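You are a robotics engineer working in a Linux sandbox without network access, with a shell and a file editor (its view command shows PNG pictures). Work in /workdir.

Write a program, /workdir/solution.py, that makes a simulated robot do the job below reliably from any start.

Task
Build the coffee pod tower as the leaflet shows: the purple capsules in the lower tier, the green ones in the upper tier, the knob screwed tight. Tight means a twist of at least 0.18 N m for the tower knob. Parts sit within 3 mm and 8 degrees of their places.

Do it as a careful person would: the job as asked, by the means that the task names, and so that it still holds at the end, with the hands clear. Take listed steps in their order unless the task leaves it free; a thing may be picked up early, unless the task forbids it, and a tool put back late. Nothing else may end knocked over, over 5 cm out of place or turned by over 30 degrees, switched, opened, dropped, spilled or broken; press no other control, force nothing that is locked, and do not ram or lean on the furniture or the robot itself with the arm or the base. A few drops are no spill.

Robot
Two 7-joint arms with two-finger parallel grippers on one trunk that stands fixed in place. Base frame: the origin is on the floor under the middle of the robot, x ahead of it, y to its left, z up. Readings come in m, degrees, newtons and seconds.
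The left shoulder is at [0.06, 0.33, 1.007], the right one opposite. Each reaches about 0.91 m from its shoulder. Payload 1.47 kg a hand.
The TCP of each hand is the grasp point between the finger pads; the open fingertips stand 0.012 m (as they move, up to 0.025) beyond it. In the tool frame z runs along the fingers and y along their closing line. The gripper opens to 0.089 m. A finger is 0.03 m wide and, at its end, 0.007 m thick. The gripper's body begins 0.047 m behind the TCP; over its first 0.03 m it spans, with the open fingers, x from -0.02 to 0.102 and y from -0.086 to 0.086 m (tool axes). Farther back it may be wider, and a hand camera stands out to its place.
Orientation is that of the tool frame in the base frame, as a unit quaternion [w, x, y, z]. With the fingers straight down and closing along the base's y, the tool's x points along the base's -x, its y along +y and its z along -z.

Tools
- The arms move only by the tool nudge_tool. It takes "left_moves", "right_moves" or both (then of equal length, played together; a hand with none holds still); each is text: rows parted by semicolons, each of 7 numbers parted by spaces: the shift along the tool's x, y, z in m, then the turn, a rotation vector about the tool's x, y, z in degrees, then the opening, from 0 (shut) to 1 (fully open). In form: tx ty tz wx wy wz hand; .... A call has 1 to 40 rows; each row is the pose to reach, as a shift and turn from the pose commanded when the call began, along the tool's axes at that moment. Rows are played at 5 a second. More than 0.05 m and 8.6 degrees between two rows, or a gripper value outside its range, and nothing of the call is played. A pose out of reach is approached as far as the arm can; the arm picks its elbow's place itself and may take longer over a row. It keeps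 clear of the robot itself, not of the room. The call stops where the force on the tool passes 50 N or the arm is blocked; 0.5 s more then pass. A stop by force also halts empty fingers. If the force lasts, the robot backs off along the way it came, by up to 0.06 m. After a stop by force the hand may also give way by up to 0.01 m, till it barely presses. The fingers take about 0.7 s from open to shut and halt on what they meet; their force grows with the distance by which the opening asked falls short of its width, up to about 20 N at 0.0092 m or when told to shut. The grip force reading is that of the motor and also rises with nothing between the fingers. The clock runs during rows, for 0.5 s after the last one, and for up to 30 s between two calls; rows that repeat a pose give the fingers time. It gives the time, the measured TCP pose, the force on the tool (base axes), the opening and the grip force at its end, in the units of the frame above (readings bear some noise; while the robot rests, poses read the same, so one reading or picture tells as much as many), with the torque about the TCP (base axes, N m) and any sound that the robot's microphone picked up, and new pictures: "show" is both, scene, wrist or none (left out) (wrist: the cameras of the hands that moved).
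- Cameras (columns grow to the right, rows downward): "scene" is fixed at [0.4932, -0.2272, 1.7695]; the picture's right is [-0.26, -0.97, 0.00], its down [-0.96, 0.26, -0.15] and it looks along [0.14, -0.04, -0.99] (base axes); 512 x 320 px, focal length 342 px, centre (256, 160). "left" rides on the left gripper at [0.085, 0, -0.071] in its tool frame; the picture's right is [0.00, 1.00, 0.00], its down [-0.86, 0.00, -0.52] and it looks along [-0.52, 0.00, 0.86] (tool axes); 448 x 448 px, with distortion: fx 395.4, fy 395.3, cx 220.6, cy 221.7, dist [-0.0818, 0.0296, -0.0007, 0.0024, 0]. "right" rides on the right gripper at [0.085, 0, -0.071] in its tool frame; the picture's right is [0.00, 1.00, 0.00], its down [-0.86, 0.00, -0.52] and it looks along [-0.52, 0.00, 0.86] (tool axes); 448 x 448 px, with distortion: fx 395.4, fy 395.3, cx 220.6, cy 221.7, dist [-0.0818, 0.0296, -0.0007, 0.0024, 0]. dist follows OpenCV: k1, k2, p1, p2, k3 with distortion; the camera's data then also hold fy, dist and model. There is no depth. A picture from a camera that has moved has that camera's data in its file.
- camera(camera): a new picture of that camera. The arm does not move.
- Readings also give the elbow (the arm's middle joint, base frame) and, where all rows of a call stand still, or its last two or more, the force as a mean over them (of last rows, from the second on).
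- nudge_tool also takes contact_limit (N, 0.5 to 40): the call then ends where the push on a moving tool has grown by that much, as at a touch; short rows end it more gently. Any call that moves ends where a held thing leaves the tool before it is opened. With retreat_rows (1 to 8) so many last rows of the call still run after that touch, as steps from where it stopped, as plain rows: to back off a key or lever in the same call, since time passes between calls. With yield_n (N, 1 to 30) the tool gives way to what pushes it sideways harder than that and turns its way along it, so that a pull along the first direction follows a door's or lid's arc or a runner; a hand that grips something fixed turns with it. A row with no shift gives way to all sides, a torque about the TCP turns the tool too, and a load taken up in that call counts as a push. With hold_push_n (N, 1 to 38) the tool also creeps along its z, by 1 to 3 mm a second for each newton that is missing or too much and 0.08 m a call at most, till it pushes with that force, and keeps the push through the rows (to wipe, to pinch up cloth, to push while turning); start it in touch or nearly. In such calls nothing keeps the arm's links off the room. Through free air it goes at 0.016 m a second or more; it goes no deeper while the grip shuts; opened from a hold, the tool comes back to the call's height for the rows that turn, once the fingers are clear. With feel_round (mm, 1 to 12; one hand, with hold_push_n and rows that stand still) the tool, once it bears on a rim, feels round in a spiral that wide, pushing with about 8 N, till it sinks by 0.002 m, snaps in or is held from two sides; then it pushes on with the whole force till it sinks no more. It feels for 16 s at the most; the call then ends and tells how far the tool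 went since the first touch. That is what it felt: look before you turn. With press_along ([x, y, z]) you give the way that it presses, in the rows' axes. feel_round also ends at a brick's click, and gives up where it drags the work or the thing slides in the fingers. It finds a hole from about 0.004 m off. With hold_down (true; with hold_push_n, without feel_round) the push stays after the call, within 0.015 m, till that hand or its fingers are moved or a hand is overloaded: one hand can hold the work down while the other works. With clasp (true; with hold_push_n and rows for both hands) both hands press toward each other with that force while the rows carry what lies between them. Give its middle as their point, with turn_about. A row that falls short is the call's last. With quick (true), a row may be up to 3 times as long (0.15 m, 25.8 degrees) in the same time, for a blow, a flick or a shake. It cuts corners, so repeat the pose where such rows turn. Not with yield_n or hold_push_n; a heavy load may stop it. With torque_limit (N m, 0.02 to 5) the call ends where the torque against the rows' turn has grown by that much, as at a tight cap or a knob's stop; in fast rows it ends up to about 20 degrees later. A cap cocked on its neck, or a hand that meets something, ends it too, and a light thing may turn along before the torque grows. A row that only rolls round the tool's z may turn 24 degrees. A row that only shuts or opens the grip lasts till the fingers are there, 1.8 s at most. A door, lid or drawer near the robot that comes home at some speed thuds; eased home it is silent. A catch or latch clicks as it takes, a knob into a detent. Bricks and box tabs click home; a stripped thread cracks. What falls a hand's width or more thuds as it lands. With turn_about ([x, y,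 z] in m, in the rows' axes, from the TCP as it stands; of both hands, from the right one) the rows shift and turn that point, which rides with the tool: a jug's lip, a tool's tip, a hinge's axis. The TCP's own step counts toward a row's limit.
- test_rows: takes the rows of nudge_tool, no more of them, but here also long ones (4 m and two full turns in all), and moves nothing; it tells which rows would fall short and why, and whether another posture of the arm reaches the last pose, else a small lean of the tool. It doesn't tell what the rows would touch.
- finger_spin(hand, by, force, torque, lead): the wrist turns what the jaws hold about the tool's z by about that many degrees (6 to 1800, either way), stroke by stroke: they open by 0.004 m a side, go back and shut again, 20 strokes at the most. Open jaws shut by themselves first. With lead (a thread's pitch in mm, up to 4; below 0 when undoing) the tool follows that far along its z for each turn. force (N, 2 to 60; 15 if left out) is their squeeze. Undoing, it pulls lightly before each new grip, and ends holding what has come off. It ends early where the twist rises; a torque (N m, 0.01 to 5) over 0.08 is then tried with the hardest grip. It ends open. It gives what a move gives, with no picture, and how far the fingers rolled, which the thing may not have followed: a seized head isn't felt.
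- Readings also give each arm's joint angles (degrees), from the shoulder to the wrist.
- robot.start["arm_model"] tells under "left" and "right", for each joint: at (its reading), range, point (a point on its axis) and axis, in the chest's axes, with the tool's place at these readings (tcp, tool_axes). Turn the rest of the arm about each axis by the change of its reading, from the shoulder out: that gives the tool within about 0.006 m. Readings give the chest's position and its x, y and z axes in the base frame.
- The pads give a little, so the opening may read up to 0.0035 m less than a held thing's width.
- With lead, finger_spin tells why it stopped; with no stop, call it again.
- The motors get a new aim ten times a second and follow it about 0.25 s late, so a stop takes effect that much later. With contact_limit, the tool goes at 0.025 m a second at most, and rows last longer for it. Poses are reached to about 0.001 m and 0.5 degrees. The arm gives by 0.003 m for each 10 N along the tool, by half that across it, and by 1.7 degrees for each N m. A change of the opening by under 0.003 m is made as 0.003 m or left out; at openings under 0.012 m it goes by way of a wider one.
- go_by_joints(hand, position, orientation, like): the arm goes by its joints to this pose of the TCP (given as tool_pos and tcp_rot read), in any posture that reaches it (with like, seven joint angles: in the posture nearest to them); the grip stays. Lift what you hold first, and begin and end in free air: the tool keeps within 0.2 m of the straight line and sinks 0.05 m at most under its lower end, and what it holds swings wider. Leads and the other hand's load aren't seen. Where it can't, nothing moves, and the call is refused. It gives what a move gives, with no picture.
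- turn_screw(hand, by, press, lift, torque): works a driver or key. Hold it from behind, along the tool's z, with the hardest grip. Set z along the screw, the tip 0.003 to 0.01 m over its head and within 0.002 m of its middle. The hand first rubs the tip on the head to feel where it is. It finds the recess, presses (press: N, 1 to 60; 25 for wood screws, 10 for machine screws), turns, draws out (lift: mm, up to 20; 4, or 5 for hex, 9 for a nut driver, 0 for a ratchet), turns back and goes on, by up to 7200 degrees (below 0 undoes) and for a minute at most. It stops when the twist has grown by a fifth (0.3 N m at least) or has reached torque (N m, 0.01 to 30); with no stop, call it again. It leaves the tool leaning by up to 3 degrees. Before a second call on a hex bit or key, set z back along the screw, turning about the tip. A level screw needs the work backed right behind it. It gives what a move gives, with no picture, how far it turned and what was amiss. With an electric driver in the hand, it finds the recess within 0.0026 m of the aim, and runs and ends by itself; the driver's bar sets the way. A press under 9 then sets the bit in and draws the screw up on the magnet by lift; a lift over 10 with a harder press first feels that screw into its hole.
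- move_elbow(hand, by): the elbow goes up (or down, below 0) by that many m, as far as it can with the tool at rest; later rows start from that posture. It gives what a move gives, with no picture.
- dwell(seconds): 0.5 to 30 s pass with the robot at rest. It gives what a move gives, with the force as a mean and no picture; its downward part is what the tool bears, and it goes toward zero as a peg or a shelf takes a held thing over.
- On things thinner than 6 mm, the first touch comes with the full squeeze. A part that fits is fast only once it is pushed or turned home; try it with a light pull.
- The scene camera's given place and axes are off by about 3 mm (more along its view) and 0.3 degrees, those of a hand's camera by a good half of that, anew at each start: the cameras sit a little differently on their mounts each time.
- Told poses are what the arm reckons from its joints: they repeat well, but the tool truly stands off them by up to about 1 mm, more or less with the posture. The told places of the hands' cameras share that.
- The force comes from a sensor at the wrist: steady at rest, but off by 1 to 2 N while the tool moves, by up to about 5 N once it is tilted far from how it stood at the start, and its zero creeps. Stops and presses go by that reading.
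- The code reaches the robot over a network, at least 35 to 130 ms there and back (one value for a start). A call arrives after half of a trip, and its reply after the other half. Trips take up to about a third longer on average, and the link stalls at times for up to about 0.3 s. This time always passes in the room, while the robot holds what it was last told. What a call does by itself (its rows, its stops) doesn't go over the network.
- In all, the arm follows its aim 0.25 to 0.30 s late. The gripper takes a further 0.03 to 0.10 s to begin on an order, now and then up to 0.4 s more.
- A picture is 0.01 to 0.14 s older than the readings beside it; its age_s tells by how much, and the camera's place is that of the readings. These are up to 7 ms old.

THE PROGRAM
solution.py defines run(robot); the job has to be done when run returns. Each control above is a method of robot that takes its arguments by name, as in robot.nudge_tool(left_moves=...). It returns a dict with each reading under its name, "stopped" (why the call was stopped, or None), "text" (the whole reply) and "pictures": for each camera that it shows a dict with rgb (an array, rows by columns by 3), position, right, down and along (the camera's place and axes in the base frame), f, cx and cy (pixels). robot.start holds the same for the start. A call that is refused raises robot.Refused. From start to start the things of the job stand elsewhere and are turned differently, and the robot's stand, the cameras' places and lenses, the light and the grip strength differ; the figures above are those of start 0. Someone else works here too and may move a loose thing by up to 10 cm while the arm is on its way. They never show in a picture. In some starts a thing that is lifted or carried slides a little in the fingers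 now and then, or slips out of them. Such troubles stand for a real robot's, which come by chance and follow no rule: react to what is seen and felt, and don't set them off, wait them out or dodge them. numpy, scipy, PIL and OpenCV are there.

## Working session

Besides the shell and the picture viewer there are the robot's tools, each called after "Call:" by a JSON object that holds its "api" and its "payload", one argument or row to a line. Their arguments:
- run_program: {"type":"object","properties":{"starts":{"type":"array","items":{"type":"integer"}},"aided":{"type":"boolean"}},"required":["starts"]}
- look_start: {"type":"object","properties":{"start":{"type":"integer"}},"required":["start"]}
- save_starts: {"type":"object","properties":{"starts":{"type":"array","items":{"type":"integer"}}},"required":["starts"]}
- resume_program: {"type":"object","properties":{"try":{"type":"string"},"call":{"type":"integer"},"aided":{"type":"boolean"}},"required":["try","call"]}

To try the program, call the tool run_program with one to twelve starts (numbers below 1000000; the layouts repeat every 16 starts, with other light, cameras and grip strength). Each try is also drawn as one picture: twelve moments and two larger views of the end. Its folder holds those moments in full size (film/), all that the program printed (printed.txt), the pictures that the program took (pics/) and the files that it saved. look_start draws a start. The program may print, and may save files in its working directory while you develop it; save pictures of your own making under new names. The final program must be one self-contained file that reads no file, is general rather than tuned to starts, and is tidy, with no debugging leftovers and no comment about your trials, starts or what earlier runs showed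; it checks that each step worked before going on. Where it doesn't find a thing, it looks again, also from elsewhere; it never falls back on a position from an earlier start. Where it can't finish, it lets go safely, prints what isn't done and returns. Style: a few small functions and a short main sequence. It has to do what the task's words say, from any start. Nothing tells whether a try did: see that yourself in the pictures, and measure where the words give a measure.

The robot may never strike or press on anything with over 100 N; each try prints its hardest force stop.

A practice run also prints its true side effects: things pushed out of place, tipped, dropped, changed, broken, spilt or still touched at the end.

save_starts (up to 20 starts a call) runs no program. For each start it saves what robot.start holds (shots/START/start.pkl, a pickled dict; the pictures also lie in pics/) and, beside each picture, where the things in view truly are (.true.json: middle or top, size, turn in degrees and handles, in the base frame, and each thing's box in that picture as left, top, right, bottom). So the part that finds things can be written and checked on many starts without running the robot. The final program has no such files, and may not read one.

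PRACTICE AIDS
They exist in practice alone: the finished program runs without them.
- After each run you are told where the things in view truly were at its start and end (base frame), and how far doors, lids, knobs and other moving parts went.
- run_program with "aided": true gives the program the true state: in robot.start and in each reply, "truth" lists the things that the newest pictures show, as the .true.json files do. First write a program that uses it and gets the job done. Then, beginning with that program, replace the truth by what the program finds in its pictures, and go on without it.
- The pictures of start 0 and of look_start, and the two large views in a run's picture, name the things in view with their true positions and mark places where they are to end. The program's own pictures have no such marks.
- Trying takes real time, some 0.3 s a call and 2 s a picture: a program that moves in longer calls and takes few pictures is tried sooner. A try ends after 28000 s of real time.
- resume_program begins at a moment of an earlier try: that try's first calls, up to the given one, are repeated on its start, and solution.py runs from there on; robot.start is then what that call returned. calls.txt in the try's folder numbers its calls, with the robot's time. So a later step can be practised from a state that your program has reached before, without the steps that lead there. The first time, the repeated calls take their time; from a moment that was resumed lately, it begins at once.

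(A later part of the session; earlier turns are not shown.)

```bash
cd /workdir && wc -l src/*.py && cat src/f_job.py
```

```text
   96 src/a_head.py
   26 src/b_hand.py
  104 src/b_parts.py
  173 src/b_sight.py
  106 src/c_arm.py
  115 src/d_scene.py
  123 src/e_plan.py
  394 src/f_job.py
   31 src/z_dev.py
 1168 total


# ---------------------------------------------------------------- looking

VIEWPOINTS = np.array([(0.42, -0.25, 1.1, -70, 40), (0.58, -0.25, 1.1, -40, 45), (0.62, -0.15, 1.1, 0, 40),
                       (0.58, 0.02, 1.1, 20, 35), (0.42, 0.02, 1.1, 30, 31), (0.42, -0.18, 1.1, 0, 31)])
ELSEWHERE = np.array([(0, 0, 0, 0, 0), (0.03, 0.04, -0.03, 15, -8), (-0.02, 0.02, 0.03, -10, 4)])
MOUNT_SPREAD = (0.002, 0.002, 0.002, 0.2, 0.2, 0.2)


def look_from(arm, scene, hands):
    arm.opening = FULL_OPENING
    travel(arm, scene, above(hands[0], max(hands[0, 2], TRAVEL)))
    views = []
    for hand in hands:
        arm.move(hand)
        views.append(View(arm))
    return views


def look_round(arm, scene, base, z):
    ahead = heading(base.pose[:3, 3] - arm.shoulder)
    return look_from(arm, scene, np.array([(*base.pose[:2, 3], z, ahead + turn, 0) for turn in (-100, -35, 30, 95)]))


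def find_base(arm, scene, views):
    """Measures the base and its post from all round, and with them the camera's place on the hand."""
    places = [place for _, place in candidates(views, BASE)[:3]] + [base.pose for base in scene.tower.values()]
    if not places:
        raise Failed("the base is not to be seen")
    arm.mount, sliding = np.eye(4), (0.01, 0.01, 0, 0, 0, 0)
    base = max((settle(views, BASE, place) for place in places), key=lambda thing: thing.support)
    base, = fit(views, [base], base.pose, sliding, mount_spread=MOUNT_SPREAD)
    close = look_round(arm, scene, base, 0.89)
    base, = fit(views + close, [base], base.pose, sliding, mount_spread=MOUNT_SPREAD)
    base, = search(close, [base], base.pose, changes(yaw=range(0, 90, 15)), (0.001, 0.001, 0, 0, 0, 10), reaches=(3, 3, 2, 2))
    base, = fit(views + close, [base], base.pose, (0.01, 0.01, 0, 0, 0, 5), (3, 3, 2, 2), MOUNT_SPREAD)
    log("  base", base.pose[:3, 3], heading(base.pose[:3, 0]), base.support, "mount", arm.mount[:3, 3] * 1000, [round(fit([view], [base], base.pose, (0,) * 6, (3,))[0].support, 2) for view in close])
    if min(fit([view], [base], base.pose, (0,) * 6, (3,))[0].support for view in close) < 0.3:
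        raise Failed("the base is not where it was seen")
    scene.tower = {0: base}


def see_tower(views, tower):
    """The tower's parts where the views show them, should it have slid or turned."""
    starts = [*changes(yaw=(0, 8, -8)), *changes((-0.006, 0.006), (-0.006, 0.006), yaw=(0, 8, -8)), *YAWS]
    parts = search(views, tower.values(), tower[0].pose, starts, (0.003, 0.003, 0, 0, 0, 2), 0.45)
    log("  tower shift", (parts[0].pose - tower[0].pose)[:2, 3] * 1000, "%.1f" % wrap(heading(parts[0].pose[:3, 0]) - heading(tower[0].pose[:3, 0])), "%.2f" % parts[0].support)
    if parts[0].support < 0.3:
        raise Failed("the tower is no longer where it was")
    return dict(zip(tower, parts))


def review(arm, scene):
    """Looks which of the places that lie open hold their parts; a part that is stuck over its place counts as loose."""
    views = look_round(arm, scene, scene.tower[0], TRAVEL + 0.02)
    scene.tower, scene.loose = see_tower(views, scene.tower), []
    for number, (kind, carrier, _) in PLAN.items():
        covered = number in scene.tower and (kind is TIER or number < UPPER_TIER and UPPER_TIER in scene.tower)
        if carrier in scene.tower and not covered:
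            seat = scene.tower.pop(number).pose if number in scene.tower else scene.seats(number)[0]
            starts = changes(z=np.r_[0, -0.008, -0.004, np.arange(0.006, 0.87 - seat[2, 3], 0.007)])
            part, = search(views, [Thing(kind, seat)], seat, starts, (0.003, 0.003, 0.003, 0, 0, 3), 0.65)
            log("  review", number, (part.pose - seat)[:3, 3] * 1000, "%.2f" % part.support)
            if part.support > 0.45 and distance(part.pose, seat) < 0.004 and part.pose[2, 3] < seat[2, 3] + 0.004:
                scene.tower[number] = Thing(kind, part.pose if kind in (TIER, KNOB) else seat)
            elif part.support > 0.45:
                scene.loose.append(part)


def look_around(arm, scene, attempt):
    views = look_from(arm, scene, VIEWPOINTS + ELSEWHERE[attempt % len(ELSEWHERE)])
    scene.wall = find_wall(views)
    if len(scene.tower) < 2:
        find_base(arm, scene, views)
    if attempt:
        review(arm, scene)
    scene.take_stock(views)
    log("  stock", scene.wall, [(t.kind.name[:3], *np.round(t.middle[:2, 3] * 1000).astype(int).tolist(), round(float(t.pose[2, 2])), round(float(t.support), 2)) for t in scene.fixtures + scene.loose])


def see_again(arm, part):
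    """Looks closely at a part before it is taken; tells whether it rests the way it was thought to."""
    views, kind, before = [View(arm)], part.kind, part.pose
    starts = changes((0, -0.007, 0.007), (0, -0.007, 0.007), yaw=(0, -20, 20) if part.lies else kind.guesses)
    seen, = search(views, [part], part.middle, starts)
    if seen.support < 0.6:
        place = frame((*moved(before, UP * 0.7 * kind.height)[0, :2], TABLE))
        seen = max(seen, settle(views, kind, place), key=lambda thing: thing.support)
    log("  pick look", part.kind.name, seen.pose[:3, 3], "shift", (seen.pose - part.pose)[:2, 3] * 1000, "%.2f" % seen.support)
    if seen.support < 0.45:
        raise Failed(f"the {kind.name} is no longer where it was")
    part.pose = seen.pose
    return abs(seen.pose[2, 2] - before[2, 2]) < 0.5


def see_in_hand(arm):
    """Looks how the held part sits in the fingers."""
    view, kind, hold = View(arm), arm.held.kind, arm.held.pose
    pivot = arm.tool @ frame(hold[:3, 3] + hold[:3, 2] * kind.hold, (0, np.degrees(np.arctan2(hold[0, 2], hold[2, 2])), 0))
    starts = changes(x=(0, -0.007, 0.007), z=(0, -0.007, 0.007), pitch=(0, -15, 15))
    seen, = search([view], [Thing(kind, arm.tool @ hold)], pivot, starts, (0.004, 0.0007, 0.004, 0, 5, 4), 0.55)
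    change = np.linalg.inv(pivot) @ seen.pose @ np.linalg.inv(view.tool @ hold) @ pivot
    log("  in hand", change[:3, 3] * 1000, rotation_vector(change[:3, :3]), "%.2f" % seen.support)
    if seen.support < 0.35:
        raise Failed(f"the {kind.name} sits askew in the fingers")
    arm.held.pose, view.hidden = np.linalg.inv(arm.tool) @ seen.pose, seen.solids
    return view


def check_seated(arm, scene, number, seat):
    """Looks whether the part sits in its place, and counts it to the tower."""
    view = View(arm)
    tower = see_tower([view], {**scene.tower, number: Thing(PLAN[number][0], seat)})
    part = tower[number]
    seen, = fit([view], [part], part.pose, (0.003, 0.003, 0, 0, 0, 4))
    log("  seated", (seen.pose - part.pose)[:2, 3] * 1000, "%.1f" % wrap(heading(seen.pose[:3, 0]) - heading(part.pose[:3, 0])), "%.2f" % seen.support)
    if seen.support < 0.35 or distance(seen.pose, part.pose) > 0.0035:
        raise Failed(f"the {part.kind.name} does not sit in its place")
    part.pose[:3, :3], scene.tower = seen.pose[:3, :3], tower


# ---------------------------------------------------------------- handling

def lower(arm, z, limit=3):
    """Goes straight down to a height, or to a touch, and tells how far it stays above that height."""
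    if arm.hand[2] > z + 0.0001:
        arm.play(steps(arm.hand, [above(arm.hand, z)], 0.004)[:40], contact_limit=limit)
    return arm.hand[2] - z


def squeeze(arm, part, width):
    arm.grip(width - (0.006 if part.kind.solids is CAPSULE and part.pose[2, 2] > -0.7 else 0.012))
    if not arm.grips or arm.width > width + 0.004:
        raise Failed(f"the fingers missed the {part.kind.name}")


def check_grip(arm):
    if not arm.grips:
        raise Failed(f"the {arm.held.kind.name} has left the fingers")


def pick(arm, scene, part, way, goals):
    """Takes the part so that it can go to one of the goals; tells whether that plan stood up to a close look."""
    width, before = span(part, way), frame()
    while True:
        grasp = choose_grasp(arm, scene, part, way, goals)
        if grasp is None:
            return False
        arm.opening = width + CLEARANCE
        if (abs(grasp - arm.hand) > (0.008, 0.008, 1, 6, 6)).any():
            travel(arm, scene, above(grasp))
        arm.move(grasp + 0.045 * RISE)
        if distance(part.pose, before) < 0.004:
            break
        before = part.pose
        if not see_again(arm, part):
            return False
    log("  grasp", grasp)
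    if lower(arm, grasp[2]) > 0.003 and lower(arm, grasp[2]) > 0.003:
        raise Failed(f"the hand met something on its way to the {part.kind.name}")
    squeeze(arm, part, width)
    scene.loose.remove(part)
    arm.held, arm.grasp = Thing(part.kind, np.linalg.inv(tool_frame(grasp)) @ part.pose), grasp
    return True


def hand_at(arm, goal):
    """The hand pose that has the held part at the goal."""
    return hands_for(arm, goal @ np.linalg.inv(arm.held.pose))


def bring(arm, scene, goals):
    """Carries the held part over the best of the goals, and gives that one's index."""
    index = choose_goal(arm, scene, goals)
    travel(arm, scene, above(hand_at(arm, goals[index])))
    check_grip(arm)
    return index


def approach(arm, scene, goal):
    """Brings the held part to just over what lies under the goal; gives the hand's height at the goal."""
    hand = hand_at(arm, goal)
    beneath = look_up(grown(scene.heights(), arm.held.kind.radius), goal[:3, 3])
    log("  place", hand)
    arm.move(above(hand), hand + RISE * (max(beneath - goal[2, 3], 0) + 0.012))
    return hand[2]


def let_go(arm):
    arm.held = None
    if arm.grips:
        arm.grip(arm.width + CLEARANCE)
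    arm.move(above(arm.hand, max(arm.hand[2], TRAVEL)))


def put_down(arm, scene, part, goals):
    part.pose = goals[bring(arm, scene, goals)]
    if part.stands:
        see_in_hand(arm)
    lower(arm, approach(arm, scene, part.pose) - 0.002, 1.5)
    check_grip(arm)
    let_go(arm)
    scene.loose.append(part)


def insert(arm, z, tolerance):
    """Lowers the held part into its seat, feeling for the way in where it catches."""
    yaw = arm.hand[3]
    for turn in (0, 0, 5, -5, 10, -10):
        gap = lower(arm, z - 0.001) - 0.001
        check_grip(arm)
        log("  gap", gap)
        if gap < tolerance:
            return
        if turn:
            arm.move(np.array([*arm.hand[:3] + 0.003 * UP, yaw + turn, arm.hand[4]]))
        arm.roll([0] * 5, hold_push_n=4, feel_round=2, press_along=(-arm.tool[2, :3]).tolist())
    raise Failed(f"the {arm.held.kind.name} does not go into its place")


def park(arm, scene):
    """Puts back what the hand holds and takes it out of the way."""
    if arm.held and arm.grips:
        travel(arm, scene, above(arm.grasp))
        arm.move(arm.grasp + 0.05 * RISE)
        lower(arm, arm.grasp[2], 1.5)
    let_go(arm)
    travel(arm, scene, np.array([0.40, 0.42 if arm.side == "left" else -0.26, 1.08, 0, 0]))


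# ---------------------------------------------------------------- getting parts ready

def way_to_use(part):
    if not part.stands:
        return TIPPING if part.lies else FLIPPING
    return PLUMB if part.kind is KNOB else FROM_ABOVE


def ways_to_shift(part):
    return (ACROSS, ENDWISE) if part.lies else (FROM_ABOVE,)


def shift_aside(arms, scene, part):
    """Moves a part that is hard to take to an easy place, with the other arm if need be."""
    for users, way in product((arms[:1], arms), ways_to_shift(part)):
        arm, goals = users[-1], easy_goals(users, scene, part, part.pose, way_to_use(part))
        if choose_grasp(arm, scene, part, way, goals) is not None:
            for idle in users[:-1]:
                park(idle, scene)
            if pick(arm, scene, part, way, goals):
                put_down(arm, scene, part, goals)
            for helper in users[1:]:
                park(helper, scene)
            return
    raise Failed(f"neither hand can take the {part.kind.name}")


def make_room(arms, scene):
    """Moves away the parts that the finished tower would hem in."""
    future = scene.finished()
    future.loose = []
    for part in [part for part in scene.loose if part.kind is not TIER]:
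        if distance(part.pose, scene.tower[0].pose) < 0.18 and all(
                rate(arms[0], future, grasps(arms[0], part, way), span(part, way)).max() < 0.25 for way in ways_to_shift(part)):
            shift_aside(arms, scene, part)


def fetch(arms, scene, part, seats):
    """Takes the part upright; first turns it from its head to its side and from there to its foot, if need be."""
    for _ in range(7):
        arm, way, goals = arms[0], way_to_use(part), seats
        if not part.stands:
            tipped = Thing(part.kind, frame(TABLE * UP) @ (np.eye(4) if part.lies else part.kind.on_side))
            goals = easy_goals([arm], scene, part, tipped.pose, way_to_use(tipped))
            goals = (goals[:, None] @ YAWS[::36 if part.lies else 3]).reshape(-1, 4, 4)
        if choose_grasp(arm, scene, part, way, goals) is None:
            shift_aside(arms, scene, part)
        elif pick(arm, scene, part, way, goals):
            if part.stands:
                return
            put_down(arm, scene, part, goals)
    raise Failed(f"the {part.kind.name} cannot be taken upright")


def add_part(arms, scene, number):
    arm, kind = arms[0], PLAN[number][0]
    log("STEP", kind.name)
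    if number == UPPER_TIER:
        make_room(arms, scene)
    parts = [part for part in scene.loose if part.kind is kind]
    if not parts:
        raise Failed(f"no {kind.name} is to be seen")
    part = min(parts, key=lambda part: (not part.stands, distance(part.pose, scene.tower[0].pose)))
    fetch(arms, scene, part, scene.seats(number))
    index = bring(arm, scene, scene.seats(number))
    scene.tower = see_tower([see_in_hand(arm)], scene.tower)
    seat = scene.seats(number)[index]
    if kind is KNOB:
        start_thread(arm, scene, seat)
    else:
        insert(arm, approach(arm, scene, seat), 0.004)
    let_go(arm)
    check_seated(arm, scene, number, seat)


# ---------------------------------------------------------------- the knob

TIGHT = 0.18


def start_thread(arm, scene, seat):
    """Sets the held knob on the stud and turns it till a light pull no longer lifts it."""
    seat = seat @ frame(turn=(heading(seat[:3, 3] - arm.shoulder) + 60 - hand_at(arm, seat)[3]) * UP)
    travel(arm, scene, above(hand_at(arm, seat)))
    for _ in range(3):
        z = approach(arm, scene, seat)
        free = arm.push
        insert(arm, z, 0.002)
        arm.play(hand_at(arm, arm.tool @ arm.held.pose @ changes(z=-0.0005, yaw=range(0, -140, -7))))
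        log("  turned", arm.hand, arm.push - free)
        arm.play([arm.hand + 0.002 * RISE] * 3)
        check_grip(arm)
        log("  pulled", arm.hand, arm.push - free)
        if arm.push < free - 1.2:
            arm.play([arm.hand - 0.001 * RISE])
            return
    raise Failed("the knob does not catch the thread")


def stroke(arm, start, knob, turns, twist, **options):
    """Turns the knob, bearing down so that the tower stays, and rolls back open; tells whether that twist was met."""
    squeeze(arm, knob, KNOB.width)
    stopped = arm.roll([0, 0, *turns], hold_push_n=3, torque_limit=twist, **options)
    arm.grip(KNOB.width + CLEARANCE)
    arm.roll(np.linspace(0, arm.hand[3] - start[3], 12), arm.hand[2] - start[2])
    return "torque" in (stopped or "")


def screw_tight(arm, scene):
    """Runs the knob down to its seat in long strokes, then tightens it in slow ones."""
    log("STEP screw")
    knob, axis = scene.tower[LAST], scene.tower[UPPER_TIER].pose[:3, 3]
    start = np.array([*axis + 0.087 * UP, heading(axis - arm.shoulder) + 110, 0])
    arm.opening = KNOB.width + CLEARANCE
    travel(arm, scene, above(start))
    arm.move(above(start))
    if lower(arm, start[2]) > 0.003:
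        raise Failed("the hand met something on its way to the knob")
    if not any(stroke(arm, start, knob, range(24, 241, 24), 0.08, yield_n=1) for _ in range(16)):
        raise Failed("the knob does not come to its seat")
    if not any(stroke(arm, start, knob, range(2, 41, 2), margin * TIGHT) for margin in (1.75, 1.5, 1.3, 1.15)):
        raise Failed("the knob does not get tight")
    let_go(arm)


# ---------------------------------------------------------------- the job

ATTEMPTS = 8


def build(arms, scene, attempt):
    """Goes on with the tower from how things stand now."""
    if attempt:
        park(arms[0], scene)
    park(arms[1], scene)
    look_around(arms[0], scene, attempt)
    for number in scene.missing:
        add_part(arms, scene, number)
    screw_tight(arms[0], scene)
    review(arms[0], scene)
    if scene.missing:
        raise Failed("not all parts have stayed in their places")
    if scene.tower[LAST].pose[2, 3] > scene.tower[UPPER_TIER].pose[2, 3] + TIER.height + 0.003:
        raise Failed("the knob is not down on the upper tier")


def run(robot):
    arms, scene = (Arm(robot, "right"), Arm(robot, "left")), Scene()
    for attempt in range(ATTEMPTS):
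        try:
            build(arms, scene, attempt)
            print("The tower is built and its knob is tight.")
            break
        except (Failed, robot.Refused) as failure:
            log("FAILED", failure)
            print(f"Held up: {failure}.")
    else:
        print("Not done:", ", ".join([*(f"placing a {PLAN[number][0].name}" for number in scene.missing), "tightening the knob"]))
    for arm in arms:
        try:
            park(arm, scene)
        except (Failed, robot.Refused):
            arm.grip(arm.width + CLEARANCE)
```

```bash
cd /workdir && cat src/a_head.py src/b_hand.py src/b_parts.py src/b_sight.py
```

```text
"""Builds the coffee pod tower. Lengths are in metres, angles in degrees.

A hand pose is (x, y, z, yaw, lean): yaw is the side to which its camera stands out, and lean
swings the fingers from straight down toward that side. A part's pose is a 4 x 4 matrix whose
origin is the middle of the face that the part stands on.
"""
from copy import copy
from dataclasses import dataclass
from itertools import product

import cv2
import numpy as np
from scipy import ndimage
from scipy.spatial.transform import Rotation

TABLE = 0.74
TRAVEL = 0.94
FULL_OPENING = 0.089
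SWING = 38
UP = np.array([0.0, 0.0, 1.0])
RISE = np.array([0.0, 0.0, 1.0, 0.0, 0.0])


class Failed(Exception):
    """A step did not work."""


# ---------------------------------------------------------------- geometry

def rotation(vector):
    vector = np.radians(vector)
    return Rotation.from_rotvec(vector.reshape(-1, 3)).as_matrix().reshape(*vector.shape, 3)


def rotation_vector(matrix):
    vector = Rotation.from_matrix(matrix.reshape(-1, 3, 3)).as_rotvec(degrees=True)
    return vector.reshape(matrix.shape[:-1])


def frame(position=(0, 0, 0), turn=(0, 0, 0)):
    position, turn = np.broadcast_arrays(position, turn)
    pose = np.zeros((*position.shape[:-1], 4, 4))
    pose[..., :3, :3], pose[..., :3, 3], pose[..., 3, 3] = rotation(turn), position, 1
    return pose


def moved(pose, points):
    return points @ np.swapaxes(pose[..., :3, :3], -1, -2) + pose[..., None, :3, 3]


def tool_frame(hand):
    hand = np.asarray(hand, float)
    return (frame(hand[..., :3], hand[..., 3:4] * UP) @ frame(turn=(180, 0, 0))
            @ frame(turn=hand[..., 4:5] * (0, 1, 0)))


def hand_pose(tool, near_yaw):
    yaw = near_yaw + wrap(heading(tool[..., :3, 1]) + 90 - near_yaw)
    lean = np.where(abs(tool[..., 2, 1]) < 0.15, np.degrees(np.arctan2(tool[..., 2, 0], -tool[..., 2, 2])), 180)
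    return np.concatenate([tool[..., :3, 3], np.stack([yaw, lean], -1)], -1)


def changes(x=0, y=0, z=0, pitch=0, yaw=0):
    """Frames for all combinations of these shifts and turns."""
    grid = np.array(list(product(*map(np.atleast_1d, (x, y, z, 0, pitch, yaw)))), float)
    return frame(grid[:, :3], grid[:, 3:])


def unit(vector):
    return vector / (np.linalg.norm(vector, axis=-1, keepdims=True) + 1e-12)


def heading(vector):
    return np.degrees(np.arctan2(vector[..., 1], vector[..., 0]))


def wrap(angle, period=360):
    return (angle + period / 2) % period - period / 2


def distance(a, b):
    return np.linalg.norm(a[..., :2, 3] - b[..., :2, 3], axis=-1)


def steps(start, corners, stride=0.04, turn=8.0):
    """Hand poses along straight lines through the corners."""
    path = []
    for end in corners:
        change = end - start
        count = max(np.linalg.norm(change[..., :3], axis=-1).max() / stride,
                    np.linalg.norm(change[..., 3:], axis=-1).max() / turn)
        if count > 1e-6:
            path += [start + change * k / np.ceil(count) for k in range(1, int(np.ceil(count)) + 1)]
        start = end
    return path


def fingertip(width):
    """How far the fingertips stand beyond the TCP."""
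    return np.interp(width, (0.03, 0.05, 0.062, 0.089), (0.025, 0.023, 0.0207, 0.013))


def hand_boxes(width):
    """The hand at an opening, as boxes in the tool's frame; the first six are its fingers."""
    gap, tip, knuckle = width * 500, fingertip(width) * 1000, 54 + width * 370
    fingers = [((-15, 15), (gap, gap + 7), (tip - 12, tip)), ((-15, 15), (gap, gap + 11), (tip - 30, tip - 12)),
               ((-15, 15), (gap, gap + 24), (tip - 60, tip - 30))]
    boxes = [(x, np.multiply(y, side), z) for x, y, z in fingers for side in (-1, 1)]
    boxes += [((-16, 16), (-knuckle, knuckle), (-80, -45)), ((-22, 22), (-52, 52), (-80, -45)),
              ((-38, 38), (-52, 52), (-180, -80)), ((-58, -34), (-18, 18), (-120, -80)),
              ((70, 112), (-17, 17), (-102, -61)), ((37, 75), (-10, 10), (-125, -90))]
    return [box("", *sides)[1] for sides in boxes]


def hand_points(width):
    """Points all over the hand's surface."""
    points = []
    for corners in hand_boxes(width):
        low, high = corners.min(axis=0), corners.max(axis=0)
        grid = np.stack(np.meshgrid(*map(np.linspace, low, high, ((high - low) / 0.009).astype(int) + 2)), -1)
        points.append(grid[((grid == low) | (grid == high)).any(axis=-1)])
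    return np.vstack(points)

# ---------------------------------------------------------------- the things, as convex solids

# The colour step from outside a solid to inside it; a step of zero stands for any change.
STEPS = {"dark": (-0.6, -0.6, -0.6), "light": (0.6, 0.6, 0.6), "rim": (-0.6, -0.6, -0.6),
         "body": (0, 0, 0), "face": (0, 0, 0), "hole": (0, 0, 0), "metal": (0, 0, 0)}


def lathe(tone, *rings, at=(0, 0), sides=32):
    """A solid from (half width, height) rings, in millimetres."""
    angles = (np.arange(sides) + 0.5) * 2 * np.pi / sides
    circle = np.c_[np.cos(angles), np.sin(angles)] * (np.sqrt(2) if sides == 4 else 1.003)
    return tone, np.vstack([np.c_[circle * radius + at, np.full(sides, z)] for radius, z in rings]) / 1000


def box(tone, x, y, z, turn=0):
    corners = np.stack(np.meshgrid(x, y, z), -1).reshape(-1, 3) / 1000
    return tone, corners @ rotation(turn * UP).T


CUPS = 52.7 * np.array([(1, 1), (-1, 1), (-1, -1), (1, -1)]) / np.sqrt(2)
CAPSULE = [lathe("body", (17.5, 0), (22, 43)), lathe("face", (25, 45)),
           lathe("light", (21.6, 45)), lathe("dark", (20.2, 45))]


@dataclass(eq=False)
class Kind:
    name: str
    solids: list
    colour: str           # the layer of a picture in which it stands out ...
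    pattern: list         # ... as these flat solids, each with its value
    level: float          # ... at this height over the table
    turns: tuple = (0,)   # turns of the pattern to try
    guesses: tuple = (0,)  # further turns from which to fit the outline
    width: float = 0.0    # between the fingers
    hold: float = 0.0     # where on its axis they hold it
    lying: tuple = ()     # on its side: the height of its origin and the rise of its axis

    @property
    def height(self):
        return max(corners[:, 2].max() for _, corners in self.solids)

    @property
    def radius(self):
        return max(np.hypot(*corners.T[:2]).max() for _, corners in self.solids)

    @property
    def on_side(self):
        return frame((-0.7 * self.height, 0, self.lying[0]), (0, 90 - self.lying[1], 0))


BASE = Kind("base", [lathe("body", (58, 0), (58, 13.5)), lathe("face", (58, 13.5)),
                     *[lathe("metal", (5, low), (5, high), sides=4) for low, high in ((13.5, 44), (44, 76), (76, 104))],
                     lathe("light", (5, 104), (3.3, 106.3), sides=4),
                     lathe("metal", (4.1, 106.3), (4.1, 115.3), (3.2, 117.5)), lathe("light", (3.2, 117.5))],
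            "red", [lathe(0, (68, 0)), lathe(1, (58, 0))], 0.014)
TIER = Kind("tier", [*[box("dark", (-40, 40), (-6, 6), (0, 6), turn) for turn in (45, 135)],
                     *[lathe("dark", (23.6, 0), (24.2, 16), at=cup) for cup in CUPS],
                     *[lathe("rim", (21, 16), at=cup) for cup in CUPS],
                     lathe("dark", (11, 0), (11, 30)), lathe("face", (10.8, 30)), lathe("hole", (5.4, 30), sides=4)],
            "grey", [lathe(0, (80, 0)), lathe(-1, (14, 0)), *[lathe(-1, (23, 0), at=cup) for cup in CUPS]], 0.012,
            tuple(range(0, 90, 10)), (0,), 0.022, 0.027)
SPACER = Kind("spacer", [lathe("metal", (11, 0), (11, 32)), lathe("face", (11, 32)), lathe("hole", (5.5, 32), sides=4)],
              "blue", [lathe(0, (24, 0)), lathe(-1, (12, 0))], 0.022, (0,), (0, 30, 60), 0.022, 0.032, (0.011, 0))
KNOB = Kind("knob", [lathe("metal", (8.3, 0), (8.3, 22.6)), lathe("body", (9.3, 22.6), (14.3, 27), (14.3, 39), (12, 43)),
                     lathe("face", (12, 43))],
            "brown", [lathe(0, (26, 0)), lathe(1, (13, 0))], 0.022, (0,), (0,), 0.030, 0.035, (0.015, 0))
PURPLE, GREEN = (Kind(f"{colour} capsule", CAPSULE, colour, [lathe(0, (35, 0)), lathe(1, (25, 0))], 0.040,
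                      (0,), (0,), 0.050, 0.041, (0.0173, 9.5)) for colour in ("purple", "green"))
LEAFLET = Kind("leaflet", [("light", np.array([(z * 0.7 + back, y, z) for y in (-0.21, 0.21) for back in (0, 0.003)
                                               for z in (low, low + 0.0265)])) for low in np.arange(10) * 0.0265],
               "red", [box(0, (-12, 12), (-250, 250), 0), box(1, (0, 12), (-210, 210), 0)], 0.004, tuple(range(-30, 31, 2)))
FEEDER = Kind("label feeder", [box("dark", (-23, 95), (-60, 60), (0, 75)), box("light", (-47, 47), (-47, 47), (75,))],
              "red", [box(0, (-54, 102), (-66, 66), 0), box(-1, (-23, 95), (-60, 60), 0), box(1, (-47, 47), (-47, 47), 0)],
              0.075, tuple(range(0, 360, 10)), (0, 90, 180, 270))

# By its number in the order of building: each part, the part that it rests on (the base is 0), and where on that (mm).
PLAN = dict(enumerate([(TIER, 0, (0, 0, 14)), *[(PURPLE, 1, (*cup, 3)) for cup in CUPS], (SPACER, 1, (0, 0, 30)),
                       (TIER, 6, (0, 0, 32)), *[(GREEN, 7, (*cup, 3)) for cup in CUPS], (KNOB, 7, (0, 0, 39))], 1))
UPPER_TIER, LAST = 7, 12


@dataclass(eq=False)
class Thing:
    kind: Kind
    pose: np.ndarray
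    support: float = 0.0  # the share of its outline that the pictures bear out

    @property
    def solids(self):
        return [(tone, moved(self.pose, corners)) for tone, corners in self.kind.solids]

    @property
    def middle(self):
        return frame(self.pose[:3, 3] + self.pose[:3, 2] * self.kind.height / 2)

    @property
    def stands(self):
        return self.pose[2, 2] > 0.7

    @property
    def lies(self):
        return abs(self.pose[2, 2]) < 0.7


# ---------------------------------------------------------------- seeing

CELL = 0.002
MAP_CORNER, MAP_SHAPE = np.array([0.1, -0.8]), (550, 750)


def cells(points):
    """Places on the table map, as (column, row)."""
    return ((points[..., :2] - MAP_CORNER) / CELL)[..., ::-1]


def paint(canvas, pixels, value):
    hull = cv2.convexHull(np.round(pixels * 16).astype(np.int32))
    return cv2.fillConvexPoly(canvas, hull, float(value), shift=4)


class View:
    """A new picture from a hand's camera, freed of distortion."""

    def __init__(self, arm):
        picture = arm.robot.camera(camera=arm.side)["pictures"][arm.side]
        self.arm, self.tool, self.gap = arm, arm.tool, arm.width / 2
        self.told = np.eye(4)
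        self.told[:3] = np.array([picture[key] for key in ("right", "down", "along", "position")]).T
        self.lens = np.array([[picture["f"], 0, picture["cx"]], [0, picture["fy"], picture["cy"]], [0, 0, 1]])
        rgb = cv2.undistort(picture["rgb"].astype(np.float32), self.lens, np.array(picture["dist"]))
        self.rgb = cv2.GaussianBlur(rgb, (0, 0), 0.8)
        self.free = np.ones(rgb.shape[:2], np.uint8)
        for corners in hand_boxes(arm.width)[:6]:
            paint(self.free, self.project(moved(self.tool, corners)), 0)
        self.free = cv2.erode(self.free, np.ones((7, 7)), borderValue=0)
        self.hidden = []

    @property
    def camera(self):
        return self.told @ self.arm.mount

    def project(self, points, motion=np.eye(4), slip=np.eye(4)):
        pixels = moved(np.linalg.inv(self.camera @ slip) @ motion, points) @ self.lens.T
        return pixels[..., :2] / np.maximum(pixels[..., 2:], 0.01)

    def layer(self, colour):
        red, green, blue = np.log(self.rgb + 25).transpose(2, 0, 1)
        if colour in ("red", "grey"):
            light = red if colour == "red" else green
            return light - np.median(light[self.free > 0])
        tints = {"purple": np.minimum(red, blue) - green, "green": green - np.maximum(red, blue),
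                 "brown": np.minimum(red - green, (red - blue) / 2), "blue": (blue - red) / 2}
        return np.clip(tints[colour], 0, 0.25) * 3


def table_map(views, colour, level):
    """The mean of the views' layers, laid on a level plane; and where any of them shows it."""
    total, count = np.zeros((2, *MAP_SHAPE), np.float32)
    plane = np.array([[0, CELL, MAP_CORNER[0]], [CELL, 0, MAP_CORNER[1]], [0, 0, TABLE + level], [0, 0, 1]])
    for view in views:
        warp = view.lens @ (np.linalg.inv(view.camera) @ plane)[:3]
        seen = cv2.warpPerspective(np.dstack([view.layer(colour) * view.free, view.free]), warp, MAP_SHAPE[::-1],
                                   flags=cv2.INTER_LINEAR | cv2.WARP_INVERSE_MAP)
        total += seen[..., 0]
        count += seen[..., 1]
    return total / np.maximum(count, 1), count > 0


def outline(view, solids):
    """Points on the visible edges of the solids, with their normals in the picture and their colour steps."""
    edges, hulls = [], []
    for index, (tone, corners) in enumerate(sorted(solids, key=lambda s: round(s[1][:, 2].mean(), 6)) + view.hidden):
        pixels = view.project(corners)
        first = cv2.convexHull(pixels.astype(np.float32), returnPoints=False)[:, 0]
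        second = np.roll(first, -1)
        sides = pixels[second] - pixels[first]
        normals = unit(sides[:, ::-1] * (1, -1))
        hulls.append((index, tone, pixels[first], normals))
        if index < len(solids):
            ends = np.r_[0, np.cumsum(np.linalg.norm(sides, axis=1))]
            side, share = np.divmod(np.interp(np.arange(1, ends[-1], max(3, ends[-1] / 150)), ends, range(len(ends))), 1)
            side = side.astype(int)
            points = corners[first[side]] + (corners[second[side]] - corners[first[side]]) * share[:, None]
            edges.append((points, normals[side], np.full(len(side), index), np.full(len(side), tone, "U8")))
    points, normals, owners, tones = map(np.concatenate, zip(*edges))
    pixels = view.project(points)
    inside = ((pixels > 6) & (pixels < np.array(view.free.shape[::-1]) - 7)).all(axis=1)
    between = abs(moved(np.linalg.inv(view.tool), points)[:, 1]) < view.gap + 0.002
    keep = inside & (between | (view.free[tuple((pixels * inside[:, None]).astype(int).T[::-1])] > 0))
    for index, tone, corners, outward in hulls:
        depth = (pixels @ outward.T - (corners * outward).sum(axis=1)).max(axis=1)
        keep &= (depth > 0.7) | (owners == index) | ((owners > index) & (tones != tone))
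    return points[keep], normals[keep], np.array([STEPS[tone] for tone in tones[keep]]).reshape(-1, 3)


def find_edges(view, pixels, normals, steps, reach):
    """How far along each normal the picture has such an edge, and how strong that is."""
    offsets = np.arange(-reach - 1, reach + 1.1, 0.5)
    places = (pixels[:, None] + normals[:, None] * offsets[:, None]).astype(np.float32)
    profile = cv2.remap(view.rgb, places, None, cv2.INTER_LINEAR, borderMode=cv2.BORDER_REPLICATE)
    change, offsets = (profile[:, :-4] - profile[:, 4:]) / 2, offsets[2:-2]
    strength = np.where(steps.any(axis=1)[:, None], (change * steps[:, None]).sum(-1), np.linalg.norm(change, axis=-1))
    peaks = (strength >= np.roll(strength, 1, 1)) & (strength >= np.roll(strength, -1, 1)) & (abs(offsets) < reach)
    best = (peaks * np.sqrt(np.maximum(strength, 0)) * (1 - 0.6 * (offsets / reach) ** 2)).argmax(axis=1)
    before, peak, after = (strength[np.arange(len(best)), (best + k) % len(offsets)] for k in (-1, 0, 1))
    shift = 0.25 * (after - before) / np.maximum(2 * peak - before - after, 1e-3)
    return offsets[best] + np.clip(shift, -0.25, 0.25), np.clip(peak / 3 - 0.5, 0, 1) * (best > 0)


def fit(views, things, pivot, spread, reaches=(10, 7, 5, 3, 3), mount_spread=(0,) * 6):
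    """Shifts and turns the things together till their outlines lie on the pictures' edges.

    spread is the expected error along and about the pivot's axes. With mount_spread, the camera's
    place on its hand is corrected too.
    """
    spread, change = np.r_[spread, mount_spread], np.zeros(12)
    solids = [solid for thing in things for solid in thing.solids]
    for reach in reaches:
        trials = (change + np.vstack([np.zeros(12), np.eye(12) / 100])) * spread
        nudges = frame(trials[:, 6:9], trials[:, 9:])
        motions = pivot @ frame(trials[:, :3], trials[:, 3:6]) @ np.linalg.inv(pivot)
        found = [(np.zeros((1, 12)), [0], [0])]
        for view in views:
            seen_as = view.camera @ np.linalg.inv(view.camera @ nudges[0]) @ motions[0]
            points, normals, steps = outline(view, [(tone, moved(seen_as, corners)) for tone, corners in solids])
            if len(points) > 10:
                pixels = view.project(moved(np.linalg.inv(seen_as), points), motions, nudges)
                found.append((((pixels[1:] - pixels[0]) * normals).sum(-1).T * 100,
                              *find_edges(view, pixels[0], normals, steps, reach)))
        slopes, misses, weights = map(np.concatenate, zip(*found))
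        step = np.zeros(12)
        for _ in range(4):
            left = misses - slopes @ step
            weighted = slopes.T * weights / (1 + (3 * left / reach) ** 2) ** 2 * min(1, 100 / len(weights))
            step = np.linalg.solve(weighted @ slopes + np.eye(12), weighted @ misses - change)
        change += step
    change *= spread
    views[0].arm.mount = views[0].arm.mount @ frame(change[6:9], change[9:])
    motion = pivot @ frame(change[:3], change[3:6]) @ np.linalg.inv(pivot)
    support = (weights * np.exp(-(left / 1.5) ** 2)).sum() / max(len(weights), 40)
    return [Thing(thing.kind, motion @ thing.pose, support) for thing in things]


def search(views, things, pivot, starts, spread=(0.01, 0.01, 0, 0, 0, 20), enough=1.0, **options):
    """The best fit of the things, begun from each of these changes about the pivot till one is good enough."""
    fits = []
    for start in pivot @ starts:
        guess = [Thing(thing.kind, start @ np.linalg.inv(pivot) @ thing.pose) for thing in things]
        fits.append(fit(views, guess, start, spread, **options))
        if fits[-1][0].support > enough:
            break
    return max(fits, key=lambda fitted: fitted[0].support)


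def candidates(views, kind, allowed=True):
    """The places, with a turn, where the table map looks most like the kind's pattern."""
    layer, seen = table_map(views, kind.colour, kind.level)
    layer += 0.04 * (-1.0) ** np.add.outer(*map(np.arange, MAP_SHAPE)).astype(np.float32)
    scores = []
    for turn in kind.turns:
        shapes = [(value, (corners @ rotation(turn * UP).T)[:, 1::-1] / CELL) for value, corners in kind.pattern]
        half = int(abs(shapes[0][1]).max()) + 1
        pattern, mask = np.zeros((2, 2 * half + 1, 2 * half + 1), np.float32)
        for value, pixels in shapes:
            paint(pattern, pixels + half, value)
            paint(mask, pixels + half, 1)
        mask /= mask.sum()
        pattern = (pattern - (pattern * mask).sum()) * mask
        variance = cv2.filter2D(layer ** 2, -1, mask) - cv2.filter2D(layer, -1, mask) ** 2
        scores.append(cv2.filter2D(layer, -1, pattern) / np.sqrt(variance * (pattern ** 2 / (mask + 1e-9)).sum()) * seen)
    score = np.max(scores, axis=0) * allowed
    peaks = np.argwhere((score == ndimage.maximum_filter(score, 21)) & (score > 0.3))
    peaks = sorted(map(tuple, peaks), key=lambda peak: -score[peak])
    return [(score[peak], frame((*(MAP_CORNER + np.array(peak) * CELL), TABLE),
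                                UP * kind.turns[np.argmax([each[peak] for each in scores])])) for peak in peaks]
```

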